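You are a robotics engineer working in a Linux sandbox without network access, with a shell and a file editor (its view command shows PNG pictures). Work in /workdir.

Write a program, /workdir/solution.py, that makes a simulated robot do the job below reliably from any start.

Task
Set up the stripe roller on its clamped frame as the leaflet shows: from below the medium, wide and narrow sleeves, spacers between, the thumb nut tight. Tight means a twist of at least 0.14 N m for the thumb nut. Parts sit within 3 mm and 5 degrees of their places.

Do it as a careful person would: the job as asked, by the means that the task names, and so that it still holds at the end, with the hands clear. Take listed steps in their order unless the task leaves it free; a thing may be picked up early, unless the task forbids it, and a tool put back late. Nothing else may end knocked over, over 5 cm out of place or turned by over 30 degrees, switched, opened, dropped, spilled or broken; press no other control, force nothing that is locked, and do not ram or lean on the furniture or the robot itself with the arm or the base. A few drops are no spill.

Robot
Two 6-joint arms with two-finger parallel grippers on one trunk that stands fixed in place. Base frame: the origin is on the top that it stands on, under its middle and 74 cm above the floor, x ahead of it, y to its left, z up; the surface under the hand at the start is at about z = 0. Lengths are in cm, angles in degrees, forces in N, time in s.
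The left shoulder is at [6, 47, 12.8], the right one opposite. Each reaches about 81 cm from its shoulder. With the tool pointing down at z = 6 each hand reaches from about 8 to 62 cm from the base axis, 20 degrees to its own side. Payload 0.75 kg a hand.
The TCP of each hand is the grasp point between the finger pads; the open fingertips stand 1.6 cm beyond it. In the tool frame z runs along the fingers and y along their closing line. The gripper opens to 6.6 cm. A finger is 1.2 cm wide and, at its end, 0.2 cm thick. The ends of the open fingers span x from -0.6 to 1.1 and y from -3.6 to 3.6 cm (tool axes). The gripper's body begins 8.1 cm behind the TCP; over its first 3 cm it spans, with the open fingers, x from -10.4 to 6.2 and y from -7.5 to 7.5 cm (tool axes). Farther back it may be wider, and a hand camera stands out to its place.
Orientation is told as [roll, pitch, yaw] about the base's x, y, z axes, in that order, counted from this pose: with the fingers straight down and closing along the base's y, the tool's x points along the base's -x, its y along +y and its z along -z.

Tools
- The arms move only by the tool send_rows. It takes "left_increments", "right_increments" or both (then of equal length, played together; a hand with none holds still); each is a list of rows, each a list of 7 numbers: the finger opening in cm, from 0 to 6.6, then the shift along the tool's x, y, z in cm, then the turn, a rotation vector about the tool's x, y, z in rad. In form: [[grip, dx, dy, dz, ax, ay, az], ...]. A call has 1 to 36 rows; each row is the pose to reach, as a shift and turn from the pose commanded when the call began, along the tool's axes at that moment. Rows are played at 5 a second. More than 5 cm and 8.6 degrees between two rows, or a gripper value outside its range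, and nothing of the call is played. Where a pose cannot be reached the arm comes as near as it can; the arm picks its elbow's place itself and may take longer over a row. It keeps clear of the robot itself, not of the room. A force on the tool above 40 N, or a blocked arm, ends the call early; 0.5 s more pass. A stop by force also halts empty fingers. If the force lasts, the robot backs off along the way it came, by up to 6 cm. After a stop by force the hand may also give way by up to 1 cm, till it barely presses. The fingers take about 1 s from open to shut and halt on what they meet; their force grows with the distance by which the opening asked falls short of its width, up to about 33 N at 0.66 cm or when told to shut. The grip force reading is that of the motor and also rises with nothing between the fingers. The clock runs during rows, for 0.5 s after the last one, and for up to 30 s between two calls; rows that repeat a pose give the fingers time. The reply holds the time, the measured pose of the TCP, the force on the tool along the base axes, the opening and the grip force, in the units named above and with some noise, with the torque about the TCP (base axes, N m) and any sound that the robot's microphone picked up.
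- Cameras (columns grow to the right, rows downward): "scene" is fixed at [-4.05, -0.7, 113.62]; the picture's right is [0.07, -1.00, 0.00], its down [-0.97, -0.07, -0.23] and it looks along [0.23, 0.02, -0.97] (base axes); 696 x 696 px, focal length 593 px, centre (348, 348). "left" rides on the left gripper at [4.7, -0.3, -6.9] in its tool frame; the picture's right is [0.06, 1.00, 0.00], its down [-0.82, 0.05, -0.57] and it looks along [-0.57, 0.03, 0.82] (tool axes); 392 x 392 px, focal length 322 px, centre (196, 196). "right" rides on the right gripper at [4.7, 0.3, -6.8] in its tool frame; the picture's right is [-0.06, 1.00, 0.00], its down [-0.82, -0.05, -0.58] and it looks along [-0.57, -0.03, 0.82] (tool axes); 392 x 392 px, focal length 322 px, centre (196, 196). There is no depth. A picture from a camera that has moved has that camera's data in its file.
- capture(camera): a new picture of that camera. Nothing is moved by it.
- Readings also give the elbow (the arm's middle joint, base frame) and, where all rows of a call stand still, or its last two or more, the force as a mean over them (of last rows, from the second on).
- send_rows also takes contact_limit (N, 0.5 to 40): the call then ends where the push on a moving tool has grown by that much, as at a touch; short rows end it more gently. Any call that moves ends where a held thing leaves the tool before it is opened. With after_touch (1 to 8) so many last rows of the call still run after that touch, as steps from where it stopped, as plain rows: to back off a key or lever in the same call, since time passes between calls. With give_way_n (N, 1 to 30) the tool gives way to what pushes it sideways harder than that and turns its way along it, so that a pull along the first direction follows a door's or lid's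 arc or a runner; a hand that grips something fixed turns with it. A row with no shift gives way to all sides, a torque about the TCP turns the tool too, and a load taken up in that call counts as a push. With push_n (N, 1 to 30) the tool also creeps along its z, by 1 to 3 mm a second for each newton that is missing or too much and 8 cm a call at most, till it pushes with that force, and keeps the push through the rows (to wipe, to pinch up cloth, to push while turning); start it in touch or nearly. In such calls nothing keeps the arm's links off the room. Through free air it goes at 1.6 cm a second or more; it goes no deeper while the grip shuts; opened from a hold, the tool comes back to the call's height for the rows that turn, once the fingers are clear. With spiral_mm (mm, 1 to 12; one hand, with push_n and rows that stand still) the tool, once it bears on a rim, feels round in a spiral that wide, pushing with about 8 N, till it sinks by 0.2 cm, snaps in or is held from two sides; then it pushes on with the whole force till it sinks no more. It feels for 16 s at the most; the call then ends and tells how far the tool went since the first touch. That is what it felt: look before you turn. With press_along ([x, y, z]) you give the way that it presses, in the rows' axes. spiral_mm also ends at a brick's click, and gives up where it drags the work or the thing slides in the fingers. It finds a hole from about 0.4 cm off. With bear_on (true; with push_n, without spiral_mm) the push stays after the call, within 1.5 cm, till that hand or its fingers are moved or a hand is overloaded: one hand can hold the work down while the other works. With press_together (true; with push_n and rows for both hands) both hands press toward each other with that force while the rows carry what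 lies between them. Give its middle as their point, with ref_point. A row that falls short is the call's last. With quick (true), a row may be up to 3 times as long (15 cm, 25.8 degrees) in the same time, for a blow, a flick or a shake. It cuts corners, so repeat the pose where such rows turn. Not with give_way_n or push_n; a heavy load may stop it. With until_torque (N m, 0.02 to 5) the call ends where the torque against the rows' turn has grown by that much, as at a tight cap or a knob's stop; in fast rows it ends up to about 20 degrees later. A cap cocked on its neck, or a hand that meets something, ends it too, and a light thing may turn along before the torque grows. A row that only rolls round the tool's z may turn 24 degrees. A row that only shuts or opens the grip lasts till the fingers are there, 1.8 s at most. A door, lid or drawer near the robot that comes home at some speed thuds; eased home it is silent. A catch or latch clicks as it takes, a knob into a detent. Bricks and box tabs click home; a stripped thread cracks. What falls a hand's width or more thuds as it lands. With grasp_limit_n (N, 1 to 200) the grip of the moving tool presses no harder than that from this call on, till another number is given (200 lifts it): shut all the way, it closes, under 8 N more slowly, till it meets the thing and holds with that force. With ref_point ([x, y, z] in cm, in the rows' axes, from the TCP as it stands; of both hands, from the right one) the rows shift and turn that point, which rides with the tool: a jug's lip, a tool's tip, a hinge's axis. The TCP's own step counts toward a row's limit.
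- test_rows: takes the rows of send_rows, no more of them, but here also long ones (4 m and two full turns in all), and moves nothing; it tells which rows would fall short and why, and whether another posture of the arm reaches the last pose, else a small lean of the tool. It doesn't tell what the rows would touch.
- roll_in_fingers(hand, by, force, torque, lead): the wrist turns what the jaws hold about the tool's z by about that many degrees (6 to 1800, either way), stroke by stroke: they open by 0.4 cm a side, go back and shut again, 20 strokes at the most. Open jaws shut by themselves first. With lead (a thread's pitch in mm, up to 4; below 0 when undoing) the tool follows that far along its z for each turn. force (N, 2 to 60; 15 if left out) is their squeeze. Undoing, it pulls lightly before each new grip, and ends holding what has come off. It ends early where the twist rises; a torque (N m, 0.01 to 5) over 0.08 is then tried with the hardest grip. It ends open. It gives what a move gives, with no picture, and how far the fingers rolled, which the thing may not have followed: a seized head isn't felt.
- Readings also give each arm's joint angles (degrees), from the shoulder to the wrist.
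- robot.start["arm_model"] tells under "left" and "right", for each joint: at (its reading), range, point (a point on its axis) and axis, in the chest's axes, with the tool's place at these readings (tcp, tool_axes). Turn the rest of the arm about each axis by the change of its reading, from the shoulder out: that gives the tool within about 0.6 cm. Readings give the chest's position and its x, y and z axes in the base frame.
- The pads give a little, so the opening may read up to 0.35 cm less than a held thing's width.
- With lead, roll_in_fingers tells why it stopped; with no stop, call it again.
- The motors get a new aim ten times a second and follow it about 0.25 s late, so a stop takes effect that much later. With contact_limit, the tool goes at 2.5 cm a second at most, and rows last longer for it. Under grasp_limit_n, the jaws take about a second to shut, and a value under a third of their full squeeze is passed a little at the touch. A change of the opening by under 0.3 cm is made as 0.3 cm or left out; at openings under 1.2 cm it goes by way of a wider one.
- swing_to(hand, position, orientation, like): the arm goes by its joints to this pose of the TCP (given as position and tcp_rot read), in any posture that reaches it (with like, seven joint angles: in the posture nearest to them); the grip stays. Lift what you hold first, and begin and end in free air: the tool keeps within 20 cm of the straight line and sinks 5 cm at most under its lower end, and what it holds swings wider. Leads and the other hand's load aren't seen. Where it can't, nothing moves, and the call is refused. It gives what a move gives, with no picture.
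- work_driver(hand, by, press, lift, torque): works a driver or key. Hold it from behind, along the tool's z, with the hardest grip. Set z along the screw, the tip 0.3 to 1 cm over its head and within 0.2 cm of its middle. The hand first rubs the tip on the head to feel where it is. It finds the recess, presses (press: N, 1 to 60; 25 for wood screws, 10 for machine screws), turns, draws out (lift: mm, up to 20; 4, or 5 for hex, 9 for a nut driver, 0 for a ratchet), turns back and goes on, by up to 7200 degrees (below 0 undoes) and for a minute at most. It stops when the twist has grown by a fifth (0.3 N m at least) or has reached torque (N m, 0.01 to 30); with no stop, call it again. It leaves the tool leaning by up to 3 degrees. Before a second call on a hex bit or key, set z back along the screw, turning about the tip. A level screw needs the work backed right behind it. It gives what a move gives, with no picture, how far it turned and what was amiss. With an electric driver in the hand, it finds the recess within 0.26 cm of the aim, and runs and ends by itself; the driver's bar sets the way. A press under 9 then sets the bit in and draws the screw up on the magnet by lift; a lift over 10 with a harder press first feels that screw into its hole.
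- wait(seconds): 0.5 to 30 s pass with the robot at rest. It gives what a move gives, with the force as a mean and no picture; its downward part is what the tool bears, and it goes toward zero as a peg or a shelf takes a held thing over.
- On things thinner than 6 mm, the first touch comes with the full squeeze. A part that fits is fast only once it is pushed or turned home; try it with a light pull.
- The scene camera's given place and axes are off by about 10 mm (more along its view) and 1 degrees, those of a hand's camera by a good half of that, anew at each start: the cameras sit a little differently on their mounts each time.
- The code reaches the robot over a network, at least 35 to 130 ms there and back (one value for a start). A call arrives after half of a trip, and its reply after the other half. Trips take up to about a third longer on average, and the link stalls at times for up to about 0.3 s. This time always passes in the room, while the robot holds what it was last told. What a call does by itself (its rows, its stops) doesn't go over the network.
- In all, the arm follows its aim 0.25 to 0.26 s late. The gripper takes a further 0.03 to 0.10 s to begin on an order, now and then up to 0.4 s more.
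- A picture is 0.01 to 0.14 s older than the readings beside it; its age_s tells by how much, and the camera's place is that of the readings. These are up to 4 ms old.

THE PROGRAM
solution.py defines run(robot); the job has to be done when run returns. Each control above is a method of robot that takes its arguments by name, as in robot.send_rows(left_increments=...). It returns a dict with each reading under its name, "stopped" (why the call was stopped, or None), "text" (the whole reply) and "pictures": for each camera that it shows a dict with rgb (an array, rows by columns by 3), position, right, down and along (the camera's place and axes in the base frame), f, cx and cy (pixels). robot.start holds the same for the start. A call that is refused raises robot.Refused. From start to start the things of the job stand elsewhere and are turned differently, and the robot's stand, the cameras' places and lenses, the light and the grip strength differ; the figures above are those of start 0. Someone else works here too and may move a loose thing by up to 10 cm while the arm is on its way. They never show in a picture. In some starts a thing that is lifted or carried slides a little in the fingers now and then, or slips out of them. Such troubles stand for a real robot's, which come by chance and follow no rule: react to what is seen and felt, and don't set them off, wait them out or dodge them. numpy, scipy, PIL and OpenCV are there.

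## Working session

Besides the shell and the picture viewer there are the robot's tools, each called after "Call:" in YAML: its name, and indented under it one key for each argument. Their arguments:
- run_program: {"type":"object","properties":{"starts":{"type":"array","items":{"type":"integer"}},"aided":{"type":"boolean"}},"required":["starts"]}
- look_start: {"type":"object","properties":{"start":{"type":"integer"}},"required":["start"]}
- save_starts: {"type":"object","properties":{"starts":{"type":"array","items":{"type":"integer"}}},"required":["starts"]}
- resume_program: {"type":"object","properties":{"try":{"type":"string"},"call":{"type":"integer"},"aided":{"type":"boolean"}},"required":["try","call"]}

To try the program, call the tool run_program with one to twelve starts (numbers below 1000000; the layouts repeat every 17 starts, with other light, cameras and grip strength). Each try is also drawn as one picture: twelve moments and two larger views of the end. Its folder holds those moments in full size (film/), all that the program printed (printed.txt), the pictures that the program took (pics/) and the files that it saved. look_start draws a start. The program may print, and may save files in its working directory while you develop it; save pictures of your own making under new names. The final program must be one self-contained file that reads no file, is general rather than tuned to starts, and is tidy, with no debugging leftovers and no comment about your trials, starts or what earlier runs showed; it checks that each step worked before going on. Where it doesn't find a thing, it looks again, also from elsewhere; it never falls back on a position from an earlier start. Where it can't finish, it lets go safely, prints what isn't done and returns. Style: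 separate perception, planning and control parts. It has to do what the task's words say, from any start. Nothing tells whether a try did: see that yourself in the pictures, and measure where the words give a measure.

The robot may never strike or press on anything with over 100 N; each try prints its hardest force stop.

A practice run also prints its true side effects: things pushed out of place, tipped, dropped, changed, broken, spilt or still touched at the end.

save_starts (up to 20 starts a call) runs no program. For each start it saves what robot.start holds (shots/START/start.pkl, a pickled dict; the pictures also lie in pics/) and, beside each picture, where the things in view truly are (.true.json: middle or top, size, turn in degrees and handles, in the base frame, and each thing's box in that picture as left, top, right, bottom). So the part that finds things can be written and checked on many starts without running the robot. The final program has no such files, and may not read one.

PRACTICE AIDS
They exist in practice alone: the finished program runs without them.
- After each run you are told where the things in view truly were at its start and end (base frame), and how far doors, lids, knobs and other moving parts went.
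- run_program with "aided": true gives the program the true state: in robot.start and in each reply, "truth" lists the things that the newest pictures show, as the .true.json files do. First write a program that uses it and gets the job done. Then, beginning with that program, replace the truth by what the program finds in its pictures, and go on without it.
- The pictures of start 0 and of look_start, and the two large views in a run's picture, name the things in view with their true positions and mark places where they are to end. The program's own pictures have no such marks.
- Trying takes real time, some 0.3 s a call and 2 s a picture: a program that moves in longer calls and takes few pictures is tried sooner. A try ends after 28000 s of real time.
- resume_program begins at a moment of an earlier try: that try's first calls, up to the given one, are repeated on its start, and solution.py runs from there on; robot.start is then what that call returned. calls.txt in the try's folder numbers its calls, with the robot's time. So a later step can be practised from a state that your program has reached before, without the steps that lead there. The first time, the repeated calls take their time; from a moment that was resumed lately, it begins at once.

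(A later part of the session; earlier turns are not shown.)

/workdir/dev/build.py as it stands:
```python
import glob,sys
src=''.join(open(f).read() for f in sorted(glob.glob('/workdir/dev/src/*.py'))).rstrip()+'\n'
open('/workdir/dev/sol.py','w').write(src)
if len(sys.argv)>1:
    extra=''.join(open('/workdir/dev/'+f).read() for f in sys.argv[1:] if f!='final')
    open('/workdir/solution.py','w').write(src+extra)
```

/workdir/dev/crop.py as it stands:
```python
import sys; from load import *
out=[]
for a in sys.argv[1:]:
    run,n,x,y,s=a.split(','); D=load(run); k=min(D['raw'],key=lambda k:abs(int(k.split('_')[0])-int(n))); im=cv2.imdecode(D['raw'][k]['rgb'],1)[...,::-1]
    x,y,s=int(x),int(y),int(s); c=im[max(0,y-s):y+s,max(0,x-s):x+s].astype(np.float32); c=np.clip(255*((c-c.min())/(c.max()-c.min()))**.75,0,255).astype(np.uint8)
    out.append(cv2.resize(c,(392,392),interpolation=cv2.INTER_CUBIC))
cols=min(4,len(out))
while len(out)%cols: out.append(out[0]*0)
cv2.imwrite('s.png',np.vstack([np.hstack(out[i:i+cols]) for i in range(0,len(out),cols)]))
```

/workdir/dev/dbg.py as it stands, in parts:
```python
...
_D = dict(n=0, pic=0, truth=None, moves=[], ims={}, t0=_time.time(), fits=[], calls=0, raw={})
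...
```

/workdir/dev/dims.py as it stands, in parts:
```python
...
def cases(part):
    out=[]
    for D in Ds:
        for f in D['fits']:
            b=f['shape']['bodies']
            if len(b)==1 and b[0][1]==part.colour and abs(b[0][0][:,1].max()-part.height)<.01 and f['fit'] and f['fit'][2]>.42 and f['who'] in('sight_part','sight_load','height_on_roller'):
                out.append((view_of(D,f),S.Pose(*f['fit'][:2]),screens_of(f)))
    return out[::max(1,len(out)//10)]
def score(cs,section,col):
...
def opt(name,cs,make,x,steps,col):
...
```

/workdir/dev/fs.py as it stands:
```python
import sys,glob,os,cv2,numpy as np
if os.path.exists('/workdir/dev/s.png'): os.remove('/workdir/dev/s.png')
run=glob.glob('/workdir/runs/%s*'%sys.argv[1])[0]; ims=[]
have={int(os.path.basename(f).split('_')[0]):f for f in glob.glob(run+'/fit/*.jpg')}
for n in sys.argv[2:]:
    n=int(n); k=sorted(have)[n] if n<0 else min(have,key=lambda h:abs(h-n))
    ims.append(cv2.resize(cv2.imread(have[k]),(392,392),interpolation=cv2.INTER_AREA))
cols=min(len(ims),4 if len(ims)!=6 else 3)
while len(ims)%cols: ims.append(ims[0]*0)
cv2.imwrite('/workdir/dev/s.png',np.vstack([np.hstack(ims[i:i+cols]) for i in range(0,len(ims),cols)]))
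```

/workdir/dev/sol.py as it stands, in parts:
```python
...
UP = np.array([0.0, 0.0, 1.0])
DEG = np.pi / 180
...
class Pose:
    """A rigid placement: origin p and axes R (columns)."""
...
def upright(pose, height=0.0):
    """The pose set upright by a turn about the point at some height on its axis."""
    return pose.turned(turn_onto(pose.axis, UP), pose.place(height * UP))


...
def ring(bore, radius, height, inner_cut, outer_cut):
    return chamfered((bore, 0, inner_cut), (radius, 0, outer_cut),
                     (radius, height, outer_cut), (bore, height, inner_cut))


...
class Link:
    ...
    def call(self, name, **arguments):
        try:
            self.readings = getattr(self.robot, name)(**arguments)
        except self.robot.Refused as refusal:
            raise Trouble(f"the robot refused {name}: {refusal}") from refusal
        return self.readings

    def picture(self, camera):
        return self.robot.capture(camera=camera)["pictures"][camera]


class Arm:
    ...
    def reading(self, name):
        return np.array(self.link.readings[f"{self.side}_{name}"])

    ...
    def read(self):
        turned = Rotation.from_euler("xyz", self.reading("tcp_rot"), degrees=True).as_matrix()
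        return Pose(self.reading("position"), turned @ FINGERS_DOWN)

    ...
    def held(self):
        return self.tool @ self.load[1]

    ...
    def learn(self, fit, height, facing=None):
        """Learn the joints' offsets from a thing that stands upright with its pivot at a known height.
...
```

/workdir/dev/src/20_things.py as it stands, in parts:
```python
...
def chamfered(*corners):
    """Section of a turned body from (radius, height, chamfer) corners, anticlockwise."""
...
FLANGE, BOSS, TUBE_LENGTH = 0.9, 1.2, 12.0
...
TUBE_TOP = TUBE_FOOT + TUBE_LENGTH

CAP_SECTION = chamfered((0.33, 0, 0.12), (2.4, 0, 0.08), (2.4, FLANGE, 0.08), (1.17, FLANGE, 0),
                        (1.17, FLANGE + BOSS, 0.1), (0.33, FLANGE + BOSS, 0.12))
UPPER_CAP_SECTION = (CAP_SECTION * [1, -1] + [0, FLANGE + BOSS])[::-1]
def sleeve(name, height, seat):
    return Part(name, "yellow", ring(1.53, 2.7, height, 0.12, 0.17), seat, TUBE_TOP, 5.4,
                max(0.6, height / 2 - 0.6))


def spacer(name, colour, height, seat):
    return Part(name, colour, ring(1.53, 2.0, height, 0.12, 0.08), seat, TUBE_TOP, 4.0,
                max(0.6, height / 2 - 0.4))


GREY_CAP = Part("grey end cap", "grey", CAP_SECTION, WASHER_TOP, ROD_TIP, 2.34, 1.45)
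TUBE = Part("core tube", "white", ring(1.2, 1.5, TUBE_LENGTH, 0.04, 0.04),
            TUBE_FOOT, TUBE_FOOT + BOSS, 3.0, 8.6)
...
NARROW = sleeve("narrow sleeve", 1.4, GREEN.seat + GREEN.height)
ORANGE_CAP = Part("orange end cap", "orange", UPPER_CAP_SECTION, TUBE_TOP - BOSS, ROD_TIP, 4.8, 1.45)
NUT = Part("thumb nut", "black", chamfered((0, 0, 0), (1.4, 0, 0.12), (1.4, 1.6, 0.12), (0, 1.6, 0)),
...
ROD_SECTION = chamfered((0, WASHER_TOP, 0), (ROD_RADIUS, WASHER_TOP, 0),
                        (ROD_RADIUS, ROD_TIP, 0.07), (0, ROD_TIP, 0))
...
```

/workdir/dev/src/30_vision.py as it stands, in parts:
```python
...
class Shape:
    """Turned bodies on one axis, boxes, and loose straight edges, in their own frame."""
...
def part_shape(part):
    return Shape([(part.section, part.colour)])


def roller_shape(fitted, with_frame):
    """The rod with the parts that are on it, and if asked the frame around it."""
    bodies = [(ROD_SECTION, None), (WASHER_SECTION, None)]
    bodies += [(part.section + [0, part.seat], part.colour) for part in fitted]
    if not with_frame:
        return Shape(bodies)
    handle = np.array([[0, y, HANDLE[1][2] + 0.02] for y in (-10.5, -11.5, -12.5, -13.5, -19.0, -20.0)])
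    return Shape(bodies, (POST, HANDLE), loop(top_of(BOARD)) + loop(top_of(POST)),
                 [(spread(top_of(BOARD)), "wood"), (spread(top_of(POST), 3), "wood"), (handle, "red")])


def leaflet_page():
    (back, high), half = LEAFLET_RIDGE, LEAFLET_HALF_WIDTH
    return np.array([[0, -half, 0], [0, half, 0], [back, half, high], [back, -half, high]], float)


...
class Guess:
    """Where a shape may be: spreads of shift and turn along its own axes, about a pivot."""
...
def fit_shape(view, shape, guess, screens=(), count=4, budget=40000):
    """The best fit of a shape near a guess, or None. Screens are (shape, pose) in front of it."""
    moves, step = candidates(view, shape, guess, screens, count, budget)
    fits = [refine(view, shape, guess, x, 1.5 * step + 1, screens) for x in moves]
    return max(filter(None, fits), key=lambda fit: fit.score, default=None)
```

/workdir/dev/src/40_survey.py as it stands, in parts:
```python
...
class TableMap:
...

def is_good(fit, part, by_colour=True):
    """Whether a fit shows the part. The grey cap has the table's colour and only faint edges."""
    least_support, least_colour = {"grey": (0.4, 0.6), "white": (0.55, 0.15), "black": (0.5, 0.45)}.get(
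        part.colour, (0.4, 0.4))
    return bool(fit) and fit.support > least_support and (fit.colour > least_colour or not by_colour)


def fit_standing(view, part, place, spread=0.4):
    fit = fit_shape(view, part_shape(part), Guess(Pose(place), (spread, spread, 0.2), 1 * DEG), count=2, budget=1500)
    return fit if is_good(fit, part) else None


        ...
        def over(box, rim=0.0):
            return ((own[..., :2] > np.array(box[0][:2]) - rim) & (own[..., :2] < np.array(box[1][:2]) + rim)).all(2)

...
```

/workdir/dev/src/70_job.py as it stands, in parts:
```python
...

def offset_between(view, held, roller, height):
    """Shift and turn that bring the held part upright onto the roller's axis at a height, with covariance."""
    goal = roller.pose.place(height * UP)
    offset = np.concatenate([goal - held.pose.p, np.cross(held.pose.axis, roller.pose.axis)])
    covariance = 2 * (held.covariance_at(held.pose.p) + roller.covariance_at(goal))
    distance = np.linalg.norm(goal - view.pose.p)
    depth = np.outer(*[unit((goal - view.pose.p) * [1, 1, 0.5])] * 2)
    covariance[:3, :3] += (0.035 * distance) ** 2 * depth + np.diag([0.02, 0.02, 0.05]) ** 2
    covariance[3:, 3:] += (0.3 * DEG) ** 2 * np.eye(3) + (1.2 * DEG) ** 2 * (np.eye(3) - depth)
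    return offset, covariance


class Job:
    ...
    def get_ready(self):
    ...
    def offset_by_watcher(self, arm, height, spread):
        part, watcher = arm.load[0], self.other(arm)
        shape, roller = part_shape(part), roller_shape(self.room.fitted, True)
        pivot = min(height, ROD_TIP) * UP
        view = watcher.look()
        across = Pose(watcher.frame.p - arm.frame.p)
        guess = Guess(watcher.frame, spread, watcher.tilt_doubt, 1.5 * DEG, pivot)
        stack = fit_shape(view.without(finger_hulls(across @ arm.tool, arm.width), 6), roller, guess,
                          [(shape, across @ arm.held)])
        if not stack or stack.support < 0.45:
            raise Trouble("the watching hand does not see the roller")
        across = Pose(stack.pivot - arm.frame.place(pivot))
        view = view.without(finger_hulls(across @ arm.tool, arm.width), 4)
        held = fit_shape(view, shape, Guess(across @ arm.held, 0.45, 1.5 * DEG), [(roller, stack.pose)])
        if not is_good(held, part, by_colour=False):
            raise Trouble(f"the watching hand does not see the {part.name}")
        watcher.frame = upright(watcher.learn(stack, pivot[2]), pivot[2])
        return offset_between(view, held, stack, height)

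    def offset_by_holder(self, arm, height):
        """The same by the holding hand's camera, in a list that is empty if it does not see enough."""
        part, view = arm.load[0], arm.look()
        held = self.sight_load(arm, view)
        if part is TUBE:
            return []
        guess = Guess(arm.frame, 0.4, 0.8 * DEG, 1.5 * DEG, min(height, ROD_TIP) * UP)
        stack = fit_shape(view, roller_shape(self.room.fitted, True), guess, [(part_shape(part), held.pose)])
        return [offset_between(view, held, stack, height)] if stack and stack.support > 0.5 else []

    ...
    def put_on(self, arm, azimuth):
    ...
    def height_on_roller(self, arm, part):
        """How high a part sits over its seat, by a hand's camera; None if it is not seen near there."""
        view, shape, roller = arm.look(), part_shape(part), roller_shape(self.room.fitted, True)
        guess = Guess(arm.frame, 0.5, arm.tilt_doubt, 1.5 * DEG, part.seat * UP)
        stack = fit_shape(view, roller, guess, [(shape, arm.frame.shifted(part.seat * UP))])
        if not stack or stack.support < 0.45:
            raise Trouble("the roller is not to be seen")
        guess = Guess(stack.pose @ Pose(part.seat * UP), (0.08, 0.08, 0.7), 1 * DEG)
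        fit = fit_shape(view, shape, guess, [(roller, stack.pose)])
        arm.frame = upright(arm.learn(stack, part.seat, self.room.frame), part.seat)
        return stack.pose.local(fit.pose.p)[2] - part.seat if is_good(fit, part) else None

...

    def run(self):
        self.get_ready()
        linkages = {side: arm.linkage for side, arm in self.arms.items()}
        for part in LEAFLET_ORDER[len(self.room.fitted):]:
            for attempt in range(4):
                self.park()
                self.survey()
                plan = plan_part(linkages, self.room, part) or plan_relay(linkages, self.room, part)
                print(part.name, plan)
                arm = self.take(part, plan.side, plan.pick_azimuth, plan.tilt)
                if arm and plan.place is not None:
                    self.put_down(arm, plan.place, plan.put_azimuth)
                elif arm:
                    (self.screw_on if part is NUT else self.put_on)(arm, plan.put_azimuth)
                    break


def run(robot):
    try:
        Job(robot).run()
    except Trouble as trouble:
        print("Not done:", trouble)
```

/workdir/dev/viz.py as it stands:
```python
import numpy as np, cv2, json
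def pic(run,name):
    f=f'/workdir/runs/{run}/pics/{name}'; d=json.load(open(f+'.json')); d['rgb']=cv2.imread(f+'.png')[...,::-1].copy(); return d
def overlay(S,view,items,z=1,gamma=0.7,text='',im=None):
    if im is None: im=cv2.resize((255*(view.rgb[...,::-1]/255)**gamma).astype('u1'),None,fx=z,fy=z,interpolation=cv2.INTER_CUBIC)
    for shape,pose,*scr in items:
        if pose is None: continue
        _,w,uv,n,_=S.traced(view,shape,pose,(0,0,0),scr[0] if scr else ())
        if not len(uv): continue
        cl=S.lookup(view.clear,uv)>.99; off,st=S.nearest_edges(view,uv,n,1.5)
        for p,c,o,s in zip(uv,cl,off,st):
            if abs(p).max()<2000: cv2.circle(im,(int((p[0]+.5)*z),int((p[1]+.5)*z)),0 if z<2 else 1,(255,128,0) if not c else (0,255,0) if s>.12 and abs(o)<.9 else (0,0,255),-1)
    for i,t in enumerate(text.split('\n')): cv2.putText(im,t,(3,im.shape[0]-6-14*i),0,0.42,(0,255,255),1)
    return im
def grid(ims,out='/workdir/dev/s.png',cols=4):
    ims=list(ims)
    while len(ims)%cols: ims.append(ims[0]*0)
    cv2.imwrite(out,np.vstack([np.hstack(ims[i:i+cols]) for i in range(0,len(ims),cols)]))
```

View /workdir/dev/s.png

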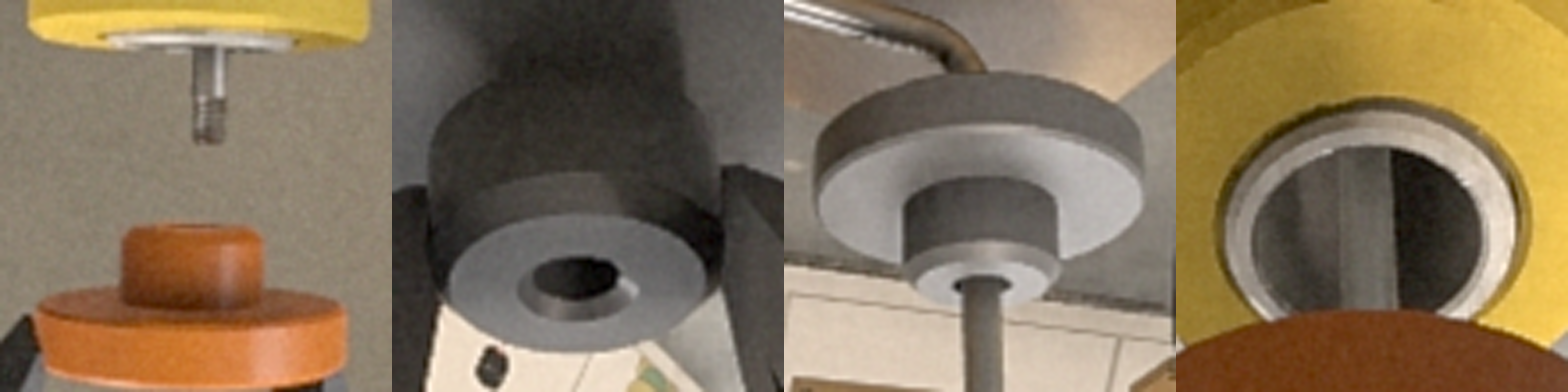

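```bash
cd /workdir/dev; python3 - <<'E'
s=open('dims.py').read()
s=s.replace("'height_on_roller')","'height_on_roller','offset_by_watcher')").replace("len(out)//10","len(out)//14")
s=s[:s.index("st=[")]+'''st=[.02,.03,.02,.025,.015,.025,.025]
opt('grey',cases(S.GREY_CAP),cap,[2.47,.92,1.13,.18,.34,.12,.09],st,'grey')
opt('orange',cases(S.ORANGE_CAP),ucap,[2.47,.92,1.13,.18,.34,.12,.09],st,'orange')
for p in (S.MEDIUM,S.WIDE,S.NARROW,S.BLUE,S.GREEN,S.TUBE):
    x=[1.55,2.75,.15,.17] if p in S.SLEEVES else [1.17,1.5,.1,.06] if p is S.TUBE else [1.55,2.05,.15,.08]
    opt(p.name,cases(p),lambda b,r,i,o:S.ring(b,r,p.height,i,o),x,[.02,.02,.025,.025],p.colour)
'''
open('dims.py','w').write(s)
E
python3 dims.py 011 012 009 010
```

```text
grey 20 [2.47 0.92 1.13 0.18 0.34 0.12 0.09] 0.631
   -> [2.45  0.905 1.15  0.23  0.318 0.145 0.102] 0.698
orange 12 [2.47 0.92 1.13 0.18 0.34 0.12 0.09] 0.742
   -> [2.46  0.92  1.14  0.155 0.355 0.12  0.09 ] 0.774
medium sleeve 17 [1.55 2.75 0.15 0.17] 0.778
   -> [1.56  2.74  0.137 0.17 ] 0.799
wide sleeve 11 [1.55 2.75 0.15 0.17] 0.748
   -> [1.57  2.77  0.137 0.17 ] 0.802
narrow sleeve 13 [1.55 2.75 0.15 0.17] 0.693
   -> [1.55  2.74  0.125 0.145] 0.760
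blue spacer 11 [1.55 2.05 0.15 0.08] 0.746
   -> [1.55  2.06  0.125 0.08 ] 0.768
green spacer 13 [1.55 2.05 0.15 0.08] 0.740
   -> [1.56  2.05  0.137 0.08 ] 0.745
core tube 15 [1.17 1.5  0.1  0.06] 0.709
   -> [1.23  1.51  0.163 0.085] 0.734
```

```bash
cd /workdir/dev; python3 - <<'E'
p='src/20_things.py'; s=open(p).read()
s=s.replace('''CAP_SECTION = chamfered((0.33, 0, 0.12), (2.4, 0, 0.08), (2.4, FLANGE, 0.08), (1.17, FLANGE, 0),
                        (1.17, FLANGE + BOSS, 0.1), (0.33, FLANGE + BOSS, 0.12))''','''CAP_SECTION = chamfered((0.34, 0, 0.13), (2.45, 0, 0.1), (2.45, FLANGE, 0.1), (1.15, FLANGE, 0),
                        (1.15, FLANGE + BOSS, 0.2), (0.34, FLANGE + BOSS, 0.13))''')
s=s.replace("ring(1.53, 2.7, height, 0.12, 0.17), seat, TUBE_TOP, 5.4","ring(1.55, 2.75, height, 0.14, 0.17), seat, TUBE_TOP, 5.5")
s=s.replace("ring(1.53, 2.0, height, 0.12, 0.08), seat, TUBE_TOP, 4.0","ring(1.55, 2.05, height, 0.14, 0.08), seat, TUBE_TOP, 4.1")
s=s.replace("ROD_TIP, 2.34, 1.45","ROD_TIP, 2.3, 1.45").replace("ROD_TIP, 4.8, 1.45","ROD_TIP, 4.9, 1.45")
s=s.replace("ring(1.2, 1.5, TUBE_LENGTH, 0.04, 0.04)","ring(1.18, 1.5, TUBE_LENGTH, 0.11, 0.08)")
open(p,'w').write(s)

p='src/40_survey.py'; s=open(p).read()
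s=s.replace("def is_good(fit, part, by_colour=True):","def is_good(fit, part):").replace("and (fit.colour > least_colour or not by_colour)","and fit.colour > least_colour")
s=s.replace('''def fit_standing(''','''def is_clear(fit):
    """Whether a fit from close by, where sheen and shade change the colours, shows its shape."""
    return bool(fit) and fit.support > 0.45 and fit.colour > 0.1


def fit_standing(''')
open(p,'w').write(s)

p='src/30_vision.py'; s=open(p).read()
s=s.replace('''def leaflet_page''','''def stack_shape(fitted):
    """The parts on the rod without it: until the upper cap is on they may lean a little."""
    return Shape([(part.section + [0, part.seat], part.colour) for part in fitted])


def leaflet_page''')
s=s.replace('''def roller_shape(fitted, with_frame):
    """The rod with the parts that are on it, and if asked the frame around it."""''','''def roller_shape(fitted):
    """The frame with the parts that are on its rod."""''').replace('''    if not with_frame:
        return Shape(bodies)
''','')
open(p,'w').write(s)
import re
for p in ('src/40_survey.py','src/70_job.py'):
    s=open(p).read(); s=re.sub(r"roller_shape\(([^(),]*|\[\]), True\)",r"roller_shape(\1)",s); open(p,'w').write(s)

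p='src/70_job.py'; s=open(p).read()
s=re.sub(r"is_good\((\w+), part(, by_colour=False)?\)",r"is_clear(\1)",s)
s=s.replace('''def offset_between(''','''def fit_target(view, roller, fitted, part, height, held):
    """From a fit of the whole roller, a closer one of the rod or the tube that a part has to go over."""
    screens = [(part_shape(part), held)]
    if part is ORANGE_CAP:
        shape, guess = Shape([(ROD_SECTION, None)]), Guess(roller.pose, (0.2, 0.2, 0.05), 0.1 * DEG, pivot=height * UP)
        screens.append((stack_shape(fitted), roller.pose))
    elif part.entry == TUBE_TOP:
        shape, guess = stack_shape(fitted[1:]), Guess(roller.pose, (0.2, 0.2, 0.05), 1 * DEG, pivot=height * UP)
    else:
        return roller
    fit = fit_shape(view, shape, guess, screens)
    if not fit or fit.support < 0.4:
        return replace(roller, covariance=roller.covariance + np.diag([0.2, 0.2, 0, 0, 0, 0]) ** 2)
    if part is ORANGE_CAP:
        fit.covariance[3:, 3:] += (1 * DEG) ** 2 * np.eye(3)
    return fit


def offset_between(''')
s=s.replace('''        watcher.frame = upright(watcher.learn(stack, pivot[2]), pivot[2])
        return offset_between(view, held, stack, height)''','''        watcher.frame = upright(watcher.learn(stack, pivot[2]), pivot[2])
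        return offset_between(view, held, fit_target(view, stack, self.room.fitted, part, height, held.pose), height)''')
s=s.replace('''        return [offset_between(view, held, stack, height)] if stack and stack.support > 0.5 else []''','''        if not stack or stack.support < 0.5:
            return []
        return [offset_between(view, held, fit_target(view, stack, self.room.fitted, part, height, held.pose), height)]''')
s=s.replace("guess = Guess(stack.pose @ Pose(part.seat * UP), (0.08, 0.08, 0.7), 1 * DEG)","guess = Guess(stack.pose @ Pose((part.seat + 0.5) * UP), (0.1, 0.1, 0.33), 1 * DEG)")
s=s.replace('''    def run(self):
        self.get_ready()
''','''    def run(self):
        self.get_ready()
        self.go_on()

    def go_on(self):
''')
open(p,'w').write(s)
E
cat > resume.py <<'E'
STATE='/workdir/runs/011_start0/state/351.pkl'
def go(job):
    job.put_on(job.arms['right'], 1.08)
    job.go_on()
E
python3 build.py dbg.py; grep -n "roller_shape" src/*.py | cut -c1-140
```

```text
src/30_vision.py:214:def roller_shape(fitted):
src/40_survey.py:119:    fit = fit_shape(view, roller_shape([]), guess)
src/70_job.py:97:        fit = fit_shape(arm.look(), roller_shape(self.room.fitted), guess)
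src/70_job.py:192:        shape, roller = part_shape(part), roller_shape(self.room.fitted)
src/70_job.py:216:        stack = fit_shape(view, roller_shape(self.room.fitted), guess, [(part_shape(part), held.pose)])
src/70_job.py:282:        view, shape, roller = arm.look(), part_shape(part), roller_shape(self.room.fitted)
```

Call:
resume_program:
  try: "011_start0"
  call: 351
  aided: true

```text
start 0: the program ran to its end; ended at 631 s after 92 calls; force stops 0; side effects: sr nut is still touched; picture: runs/013_start0/film.png
truly, at the start (base frame, cm): grey end cap middle [40.5, -6.0, 1.1], turned -124.0 degrees; orange end cap middle [39.2, -27.5, 1.1], turned -131.0 degrees; core tube middle [14.9, -20.5, 6.0], turned -80.0 degrees; medium roller sleeve middle [21.6, 13.5, 1.3], turned -122.0 degrees; blue spacer middle [22.4, -22.5, 1.2], turned 130.0 degrees; wide roller sleeve middle [33.5, 20.6, 2.1], turned 56.0 degrees; green spacer middle [19.4, -30.0, 0.7], turned -73.0 degrees; narrow roller sleeve middle [30.0, 32.1, 0.7], turned -69.0 degrees; thumb nut middle [35.5, 10.9, 0.8], turned 143.0 degrees; leaflet middle [51.8, 21.4, 13.3], turned -85.0 degrees; red tester pot middle [22.5, 70.0, 1.5], turned -85.0 degrees; right window middle [76.2, 55.3, 53.7], turned to 0.0 degrees (shut 0.0, open 40.0)
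truly, at the end (base frame, cm): grey end cap middle [30.5, -2.0, 5.3], turned -157.0 degrees; orange end cap middle [30.5, -2.0, 17.0], turned -131.0 degrees; medium roller sleeve middle [30.5, -2.0, 6.4], turned -157.0 degrees; blue spacer middle [30.4, -2.1, 8.8], turned -175.0 degrees; wide roller sleeve middle [30.4, -2.1, 12.1], turned 66.0 degrees; green spacer middle [30.5, -2.0, 14.9], turned -104.0 degrees; narrow roller sleeve middle [30.5, -2.0, 16.3], turned -131.0 degrees; thumb nut middle [30.5, -2.0, 19.5], turned 91.0 degrees; leaflet middle [51.8, 21.4, 13.3], turned -85.0 degrees
truly, parts that move: right window turns from 0 (shut) to 40 (open) degrees: 0 at the start, 0 to 0 on the way, 0 at the end
ruth [([30.5, -2.0, 19.5], 0)] grip [ 0.3  -0.04  1.6 ] [ -2.05   1.12 -57.25]
     mv[441] l n3 screw_on err [-0.12  0.18  0.03] [-0.2 -0.5 -0.1] lead [-0.05  0.29  0.42] F [ 1.3 -2.2  0. ] w 3.96
     fit 442_right sight_load s0.83 c0.78 v0.64 d [ 0. -0.  0.] tilt [-0.61  0.52] 0.1s
     fit 442_right offset_by_holder s0.69 c0.66 v0.50 d [ 0.07  0.07 -0.07] tilt [-0.21  0.3 ] 0.4s
     fit 443_left offset_by_watcher s0.70 c0.86 v0.79 d [0.06 0.02 0.1 ] tilt [-0.24 -0.01] 0.3s
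     fit 443_left offset_by_watcher s0.44 c0.67 v0.32 d [ 0.68  0.24 -0.12] tilt [0.01 0.96] 0.1s
CRASH Traceback (most recent call last):
  File "solution.py", line 1823, in _
    try: old(robot)
         ~~~^^^^^^^
  File "solution.py", line 1739, in <lambda>
    new = lambda *a, **k: f(old, *a, **k)
                          ~^^^^^^^^^^^^^^
  File "solution.py", line 1820, in _
    g['go'](job)
    ~~~~~~~^^^^^
  File "<string>", line 4, in go
  File "solution.py", line 1717, in go_on
    (self.screw_on if part is NUT else self.put_on)(arm, plan.put_azimuth)
    ~~~~~~~~~~~~~~~~~~~~~~~~~~~~~~~~~~~~~~~~~~~~~~~^^^^^^^^^^^^^^^^^^^^^^^
  File "solution.py", line 1739, in <lambda>
    new = lambda *a, **k: f(old, *a, **k)
                          ~^^^^^^^^^^^^^^
  File "solution.py", line 1814, in _
    _save(self); return old(self, *a, **k)
                        ~~~^^^^^^^^^^^^^^^
  File "solution.py", line 1739, in <lambda>
    new = lambda *a, **k: f(old, *a, **k)
                          ~^^^^^^^^^^^^^^
  File "solution.py", line 1795, in _
    r = old(self, *a, **k)
  File "solution.py", line 1681, in screw_on
    self.measure(arm, ROD_TIP, 9)
    ~~~~~~~~~~~~^^^^^^^^^^^^^^^^^
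  File "solution.py", line 1739, in <lambda>
    new = lambda *a, **k: f(old, *a, **k)
                          ~^^^^^^^^^^^^^^
  File "solution.py", line 1789, in _
    r = old(self, arm, height, *a); print('   measured at', round(height, 2), 'truth', _truth(arm.load[0].name), 'grip', arm.load[1].place(arm.load[0].grip_height * UP), arm.load[1].axis / DEG); return r
  File "solution.py", line 1594, in measure
    offsets = self.offset_by_holder(arm, height) + [self.offset_by_watcher(arm, height, 0.4)]
                                                    ~~~~~~~~~~~~~~~~~~~~~~^^^^^^^^^^^^^^^^^^
  File "solution.py", line 1576, in offset_by_watcher
    raise Trouble(f"the watching hand does not see the {part.name}")
<run_path>.Trouble: the watching hand does not see the thumb nut

END calls 443 real 101
```

```bash
cd /workdir/dev; grep -E "^==|SEAT|OFFSET|measured|Plan|TROUBLE|lower|fit_target|watcher|grip\[" ../runs/013_start0/printed.txt | grep -v survey | cut -c1-170 | sed -e 's/np.float64//g' | head -70; python3 fs.py 013 360 361 -8 -7 -6 -5 -4 -3
```

```text
== put_on call 351 sim 506 real 0
     fit 356_right fit_target s0.97 c0.50 v1.00 d [0.07 0.01 0.  ] tilt [-0.24 -0.17] 0.0s
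     fit 357_left offset_by_watcher s0.69 c0.90 v0.79 d [-0.01 -0.08 -0.03] tilt [ 0.01 -0.14] 0.3s
     fit 357_left offset_by_watcher s0.76 c0.45 v0.71 d [-0.3  -0.68 -0.29] tilt [ 1.16 -0.54] 0.1s
     fit 357_left fit_target s0.73 c0.50 v1.00 d [ 0.18 -0.12 -0.17] tilt [ 0.02 -0.14] 0.0s
   OFFSET [ 0.26  0.64  0.06  0.17 -0.77] 0.07 <- [ 0.17  0.48  0.19  0.57 -0.39] [ 0.26  0.71  0.04 -0.4  -1.14]
   measured at 19.9 truth [([30.2, -2.8, 20.7], 0)] grip [ 0.27 -0.01  1.7 ] [-27.3    0.14 -50.37]
     fit 360_right fit_target s0.81 c0.50 v1.00 d [0.04 0.03 0.  ] tilt [1.47 1.63] 0.0s
     fit 361_left offset_by_watcher s0.68 c0.90 v0.79 d [-0.01  0.01 -0.  ] tilt [-0.09 -0.08] 0.3s
     fit 361_left offset_by_watcher s0.77 c0.57 v0.67 d [ 0.19 -0.1   0.  ] tilt [-0.33 -0.85] 0.1s
     fit 361_left fit_target s0.65 c0.50 v1.00 d [ 0.19 -0.1  -0.14] tilt [-0.08 -0.08] 0.0s
   OFFSET [-0.06 -0.09 -0.94 -0.97  1.19] 0.06 <- [-0.08 -0.15 -0.79 -1.44  2.41] [-0.08 -0.08 -1.03 -0.77  0.25]
   measured at 19.25 truth [([30.5, -2.0, 21.2], 1)] grip [ 0.26 -0.01  1.71] [-27.27   0.07 -50.39]
     mv[363] r n1 lower err [-0.05 -0.03 -0.12] [-0.3  0.1  0.1] lead [ 0.09 -0.15 -0.5 ] F [0.8 0.3 1.8] w 4.88
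     mv[364] r n1 lower err [-0.03  0.09 -0.09] [0.1 0.1 0.1] lead [ 0.04 -0.39  0.55] F [1.7 5.1 1.3] w 4.88
     mv[365] r n1 lower err [-0.06  0.03 -0.05] [ 0.1  0.1 -0. ] lead [ 0.08 -0.43  0.56] F [2.3 5.1 1.9] w 4.88
     mv[366] r n1 lower err [-0.08 -0.    0.07] [ 0.1  0.1 -0. ] lead [ 0.22 -0.31 -0.68] F [1.1 3.5 2.4] w 4.88
     fit 367_right fit_target s0.97 c0.50 v1.00 d [ 0.05 -0.03  0.  ] tilt [-0.17  0.23] 0.0s
     fit 368_left offset_by_watcher s0.71 c0.90 v0.79 d [-0.03 -0.04  0.  ] tilt [ 0.05 -0.1 ] 0.3s
     fit 368_left offset_by_watcher s0.75 c0.45 v0.77 d [ 0.23 -0.14 -0.22] tilt [-0.68 -2.99] 0.1s
     fit 368_left fit_target s0.73 c0.50 v1.00 d [0.22 0.13 0.  ] tilt [ 0.05 -0.1 ] 0.0s
   OFFSET [-0.01  0.02  0.08 -2.4   1.13] 0.07 <- [-0.17 -0.22  0.11 -2.06  1.57] [ 0.01  0.19  0.14 -2.89  0.73]
   measured at 18.15 truth [([30.5, -2.1, 19.0], 3)] grip [ 0.25 -0.02  1.7 ] [-24.12   0.47 -51.97]
     mv[369] r n2 lower err [-0.01  0.07  0.05] [ 0.1  0.2 -0. ] lead [ 0.21 -0.41 -0.76] F [-2.2 -0.9  9.3] w 4.88
     mv[370] r n2 lower err [-0.05  0.07  1.08] [ 1.  -0.8  0.1] lead [ 0.29 -0.45 -1.96] F [-4.9 -3.8 13.8] w 4.88
   grip[371] right 6.1000000000000005 -> 6.08 0.1
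SEAT orange end cap -0.0203679501834948
thumb nut Plan(side='left', tilt=0.3490658503988659, pick_azimuth=(-0.8980981466785845), put_azimuth=(-1.6008617706586592), place=array([14., -8.,  0.
== pick call 377 sim 544 real 38
   grip[388] left 0.0 -> 2.68 32.9
== put_down call 390 sim 561 real 47
   grip[397] left 4.0 -> 3.96 0.2
thumb nut Plan(side='right', tilt=0.0, pick_azimuth=(1.3575886008175901), put_azimuth=(1.0807109065304936), place=None)
== pick call 400 sim 583 real 61
   grip[417] right 0.0 -> 2.64 33.2
== screw_on call 419 sim 605 real 78
     fit 425_left offset_by_watcher s0.64 c0.80 v0.88 d [ 0.1  -0.06 -0.03] tilt [ 0.13 -0.  ] 0.3s
     fit 425_left offset_by_watcher s0.63 c0.59 v0.48 d [ 0.3  -0.32 -0.1 ] tilt [-0.22  2.12] 0.1s
   OFFSET [ 0.15  0.24  0.06  0.76 -0.27] 0.06 <- [ 0.17  0.18  0.42  0.26 -0.98] [-0.09  0.26 -0.19  2.12  0.36]
   measured at 19.9 truth [([30.2, -2.4, 20.9], 1)] grip [ 0.32 -0.03  1.58] [ -1.18   0.29 -57.28]
     fit 428_left offset_by_watcher s0.66 c0.80 v0.88 d [-0.01  0.01  0.02] tilt [0.1  0.06] 0.3s
     fit 428_left offset_by_watcher s0.90 c0.75 v0.20 d [-0.07 -0.32  0.29] tilt [-0.41  1.12] 0.1s
   OFFSET [ 0.3   0.38 -1.22 -0.27 -0.13] 0.08 <- [-0.01 -0.08 -0.62 -1.29 -0.05] [ 0.05  0.3  -1.25  1.06  0.51]
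   measured at 19.25 truth [([30.4, -2.1, 21.3], 1)] grip [ 0.32 -0.04  1.58] [ -1.13   0.22 -57.28]
     fit 434_left offset_by_watcher s0.64 c0.77 v0.87 d [ 0.01 -0.01 -0.  ] tilt [0.07 0.01] 0.3s
     fit 434_left offset_by_watcher s0.78 c0.78 v0.29 d [ 0.62 -0.39  0.23] tilt [-1.19 -0.73] 0.1s
   OFFSET [-0.2  -0.23  0.04  0.12  0.39] 0.05 <- [-0.26 -0.4   0.49 -0.81 -0.17] [-0.59  0.47 -0.26 -0.73  1.27]
   measured at 19.25 truth [([30.6, -1.8, 20.2], 1)] grip [ 0.39 -0.03  1.58] [ -1.24   0.61 -57.28]
     mv[437] r n1 lower err [ 0.05  0.04 -0.03] [ 0.2 -0.1  0. ] lead [-0.48 -0.25  1.17] F [2.8 4.7 1.7] w 2.64
     mv[438] r n1 lower err [0.07 0.03 0.05] [ 0.  -0.3  0.1] lead [-0.58 -0.35  0.93] F [ 2.9  8.3 -2. ] w 2.64
     fit 440_left offset_by_watcher s0.65 c0.81 v0.86 d [-0.04 -0.04  0.01] tilt [ 0.03 -0.14] 0.3s
     fit 440_left offset_by_watcher s0.57 c1.00 v0.55 d [ 0.14  0.49 -0.57] tilt [-1.88 -0.74] 0.1s
   OFFSET [-0.23 -0.28  0.82 -0.58  1.11] 0.06 <- [-0.18 -0.2   0.75  0.14 -0.19] [-0.25 -0.59  0.79 -0.6   1.91]
   measured at 18.9 truth [([30.5, -2.0, 19.5], 0)] grip [ 0.3  -0.04  1.6 ] [ -2.05   1.12 -57.25]
     fit 443_left offset_by_watcher s0.70 c0.86 v0.79 d [0.06 0.02 0.1 ] tilt [-0.24 -0.01] 0.3s
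     fit 443_left offset_by_watcher s0.44 c0.67 v0.32 d [ 0.68  0.24 -0.12] tilt [0.01 0.96] 0.1s
    r = old(self, arm, height, *a); print('   measured at', round(height, 2), 'truth', _truth(arm.load[0].name), 'grip', arm.load[1].place(arm.load[0].grip_height * UP), 
    offsets = self.offset_by_holder(arm, height) + [self.offset_by_watcher(arm, height, 0.4)]
  File "solution.py", line 1576, in offset_by_watcher
```

View /workdir/dev/s.png

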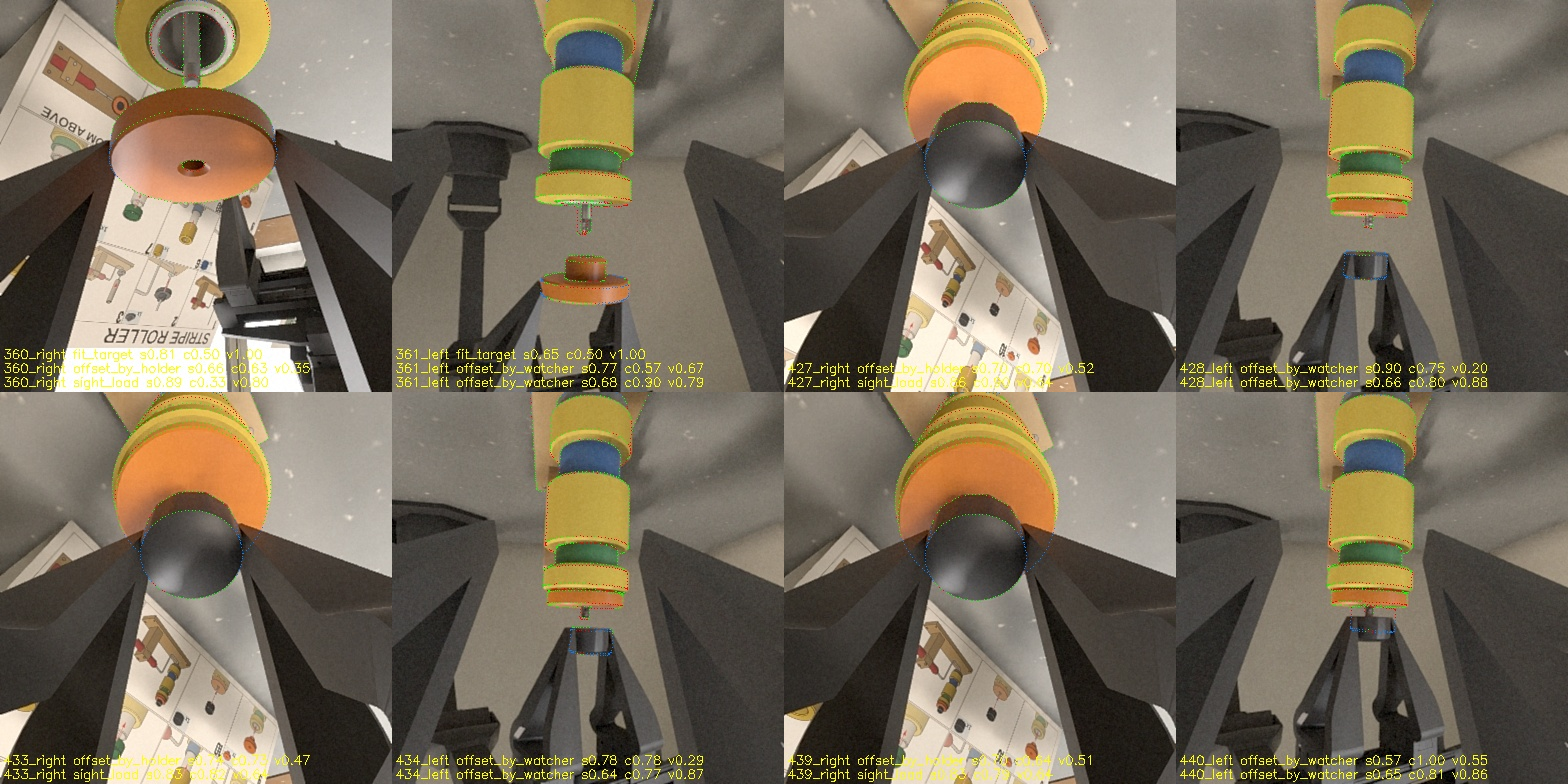

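```bash
cd /workdir/dev; sed -n '/== pick call 400/,/== screw_on/p' ../runs/013_start0/printed.txt | cut -c1-160; cat > resume.py <<'E'
STATE='/workdir/runs/013_start0/state/419.pkl'
def go(job):
    arm=job.arms['right']
    def nut():
        job.link.picture('right'); job.link.picture('left'); T=_D['truth']; T = T['things'] if isinstance(T, dict) else T
        print('   ', [(t['centre'],t['yaw'],t['tilt'],t['foot_top_z']) for t in T if 'nut' in t['name']], arm.read.p, arm.width, arm.reading('joint angles'), arm.reading('force'), arm.reading('ft_torque'))
    nut()
    for by in (360, 720, 1000, 1000):
        r=job.link.call("roll_in_fingers", hand='right', by=by, lead=1.0, torque=0.2)
        print({k:v for k,v in r.items() if not k.startswith(('left','right','chest','text','truth','pictures'))})
        nut()
E
python3 build.py dbg.py
```

```text
== pick call 400 sim 583 real 61
     mv[401] r n26 travel err [-0.3  -0.28 -0.21] [-0.9 -0.7  0.7] lead [-0.17  0.01 -0.29] F [0.4 0.8 1.3] w 4.96
     fit 402_right sight_part s0.84 c1.00 v1.00 d [ 0.2   0.07 -0.84] tilt [0.15 1.07] 0.1s
     learn right [ 0.14  0.7   0.5  -1.25  1.92 -1.81] left tilt [0.03 0.84] pos [14.86 -7.14 -0.59]
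     mv[403] r n8 settle err [0.37 0.08 0.03] [-0.1 -0.6 -0.4] lead [-0.05 -0.23 -0.31] F [0.2 1.3 0.3] w 4.96
     mv[404] r n1 settle err [-0.05 -0.02 -0.09] [ 0.1  0.4 -0.2] lead [-0.34  0.05  0.68] F [ 0.4  2.6 -0.4] w 4.96
     fit 405_right sight_part s0.79 c1.00 v1.00 d [-0.15  0.09  0.29] tilt [-1.21  0.96] 0.1s
     learn right [ 0.13  0.83  0.52 -0.95  1.86 -2.  ] left tilt [-0.99  0.74] pos [14.62 -6.99 -0.21]
     mv[406] r n4 settle err [ 0.11 -0.22  0.18] [0.  0.3 0.3] lead [-0.51 -0.04 -0.47] F [-0.9 -0.7  8.9] w 4.96
     mv[407] r n1 settle err [ 0.15 -0.13  0.17] [-0.3  0.  -0.6] lead [-0.51  0.83 -0.12] F [ -1.5 -11.    9.5] w 4.96
     mv[408] r n1 settle err [ 0.14 -0.09  0.15] [-0.3 -0.3 -0.4] lead [-0.78  0.25 -0.72] F [-0.7 -8.5 16.2] w 4.96
     mv[409] r n1 settle err [ 0.15 -0.08  0.15] [-0.1 -0.3 -0.3] lead [-0.92  0.32 -0.87] F [ -0.1 -10.   20.9] w 4.96
     mv[410] r n1 settle err [ 0.13 -0.09  0.16] [ 0.1 -0.   0.1] lead [-1.05  0.41 -1.03] F [  0.3 -11.7  22.4] w 5.00
     fit 411_right sight_part s0.74 c0.97 v1.00 d [-0.04  0.02  0.17] tilt [-0.06  0.67] 0.1s
     learn right [ 0.13  0.85  0.51 -0.9   1.72 -2.  ] left tilt [-0.06  0.5 ] pos [14.57 -6.9  -0.02]
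     mv[412] r n1 settle err [ 0.19 -0.09 -0.01] [-0.   0.  -0.1] lead [-1.12  1.17 -0.56] F [ -1.3 -20.8  21.6] w 5.00
     mv[413] r n1 settle err [ 0.19 -0.06  0.  ] [-0.   0.  -0.5] lead [-1.32  1.22 -0.56] F [ -1.6 -20.5  21.6] w 5.00
     mv[414] r n1 settle err [ 0.19 -0.05  0.  ] [-0.2  0.1 -0.3] lead [-1.52  1.26 -0.56] F [ -1.4 -18.4  22.7] w 5.00
     mv[415] r n1 settle err [-0.03  0.26  0.01] [0.6 0.1 0.4] lead [-1.58  0.6  -0.19] F [ 1.4 -8.7 14.2] w 5.00
     mv[416] r n1 settle err [-0.04  0.25 -0.  ] [ 0.8 -0.2  0.5] lead [-1.53  0.37 -0.2 ] F [ 1.2 -4.5 12.2] w 5.00
   grip[417] right 0.0 -> 2.64 33.2
     mv[418] r n4 pick err [-1.02  0.31 -0.99] [-0.6  0.6  0.9] lead [-0.36  0.56  1.36] F [ 0.2  1.1 -1.3] w 2.64
     fit 419_right sight_load s0.85 c1.00 v0.64 d [-0.07 -0.07  0.02] tilt [0.26 0.83] 0.1s
== screw_on call 419 sim 605 real 78
```

Call:
resume_program:
  try: "013_start0"
  call: 440
  aided: true

```text
start 0: the program ran to its end; ended at 847 s after 14 calls; force stops 0; side effects: sr cap top is still touched; sr narrow is still touched; picture: runs/014_start0/film.png
truly, at the start (base frame, cm): grey end cap middle [40.5, -6.0, 1.1], turned -124.0 degrees; orange end cap middle [39.2, -27.5, 1.1], turned -131.0 degrees; core tube middle [14.9, -20.5, 6.0], turned -80.0 degrees; medium roller sleeve middle [21.6, 13.5, 1.3], turned -122.0 degrees; blue spacer middle [22.4, -22.5, 1.2], turned 130.0 degrees; wide roller sleeve middle [33.5, 20.6, 2.1], turned 56.0 degrees; green spacer middle [19.4, -30.0, 0.7], turned -73.0 degrees; narrow roller sleeve middle [30.0, 32.1, 0.7], turned -69.0 degrees; thumb nut middle [35.5, 10.9, 0.8], turned 143.0 degrees; leaflet middle [51.8, 21.4, 13.3], turned -85.0 degrees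; red tester pot middle [22.5, 70.0, 1.5], turned -85.0 degrees; right window middle [76.2, 55.3, 53.7], turned to 0.0 degrees (shut 0.0, open 40.0)
truly, at the end (base frame, cm): grey end cap middle [30.5, -2.0, 5.3], turned -168.0 degrees; orange end cap middle [30.5, -1.9, 17.0], turned 11.0 degrees; medium roller sleeve middle [30.5, -1.9, 6.4], turned -168.0 degrees; blue spacer middle [30.5, -2.0, 8.8], turned 174.0 degrees; wide roller sleeve middle [30.5, -2.0, 12.1], turned 55.0 degrees; green spacer middle [30.5, -1.9, 14.9], turned -115.0 degrees; narrow roller sleeve middle [30.5, -1.8, 16.4], turned -142.0 degrees; thumb nut middle [30.5, -2.0, 19.3], turned 126.0 degrees; leaflet middle [51.8, 21.4, 13.3], turned -85.0 degrees
truly, parts that move: right window turns from 0 (shut) to 40 (open) degrees: 0 at the start, 0 to 0 on the way, 0 at the end
    [([30.5, -2.0, 19.5], 91.0, 0, [18.7, 20.3])] [30.32 -0.97 20.36] 2.64 [61.6 33.4  0.  45.5  1.3 97.9  0.5] [ 5.5  5.8 -0.1] [-0.03 -0.04  0.01]
   [422] roll_in_fingers stopped=None | 
{'stopped': None, 'time_s': 675.6, 'fingers rolled': 360.0, 'strokes': 5}
    [([30.5, -2.0, 19.4], 94.0, 0, [18.6, 20.2])] [30.12 -1.32 20.65] 6.2 [61.5 32.2  0.  47.2  1.6 97.4  0. ] [2.1 3.7 1.3] [-0.02  0.01  0.03]
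   [425] roll_in_fingers stopped=None | 
{'stopped': None, 'time_s': 738.9, 'fingers rolled': 720.0, 'strokes': 5}
    [([30.5, -2.0, 19.3], 126.0, 0, [18.5, 20.1])] [30.09 -1.49 19.49] 6.32 [ 61.4  31.2   0.   51.    1.8  94.5 123.2] [-1.1 -1.1 -0.5] [-0.04 -0.01  0.  ]
   [428] roll_in_fingers stopped=None | 
{'stopped': None, 'time_s': 803.0, 'fingers rolled': 185.0, 'strokes': 4}
    [([30.5, -2.0, 19.3], 126.0, 0, [18.5, 20.1])] [30.17 -1.33 18.81] 6.6 [ 61.3  31.7   0.   51.5   2.2  93.8 175.1] [ 0.5 -0.4  0.1] [-0.03 -0.01  0.06]
   [431] roll_in_fingers stopped=the grip shut on nothing | 
{'stopped': 'the grip shut on nothing', 'time_s': 847.2, 'fingers rolled': 0.0, 'strokes': 0}
    [([30.5, -2.0, 19.3], 126.0, 0, [18.5, 20.1])] [30.47 -1.33 18.58] 5.04 [  61.2   31.3    0.    52.7    1.7   92.2 -134. ] [-1.  -3.4  0.1] [ 0.06 -0.01  0.  ]
END calls 433 real 208
```

```bash
cd /workdir/dev; ls ../runs/014_start0/pics ../runs/014_start0/film | tail -30 | tr '\n' ' '; tail -16 ../runs/014_start0/calls.txt; python3 crop.py 014,421,190,235,60 014,424,190,235,60 014,427,190,235,60 014,430,190,235,60 014,420,196,160,130 014,423,196,160,130 014,426,196,160,130 014,429,196,160,130
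```

```text
06_676s.png 07_739s.png 08_803s.png 09_847s.png 10_847s.png 11_847s.png  ../runs/014_start0/pics: 487_left.json 487_left.png 488_right.json 488_right.png 489_left.json 489_left.png 492_right.json 492_right.png 493_left.json 493_left.png 496_right.json 496_right.png 497_left.json 497_left.png 500_right.json 500_right.png 501_left.json 501_left.png 504_right.json 504_right.png 505_left.json 505_left.png 439 628.0 s capture
440 628.6 s capture
441 628.8 s capture
442 628.9 s capture
443 675.6 s roll_in_fingers
444 675.7 s capture
445 675.9 s capture
446 738.9 s roll_in_fingers
447 739.1 s capture
448 739.2 s capture
449 803.0 s roll_in_fingers
450 803.1 s capture
451 803.3 s capture
452 847.2 s roll_in_fingers
453 847.3 s capture
454 847.4 s capture
```

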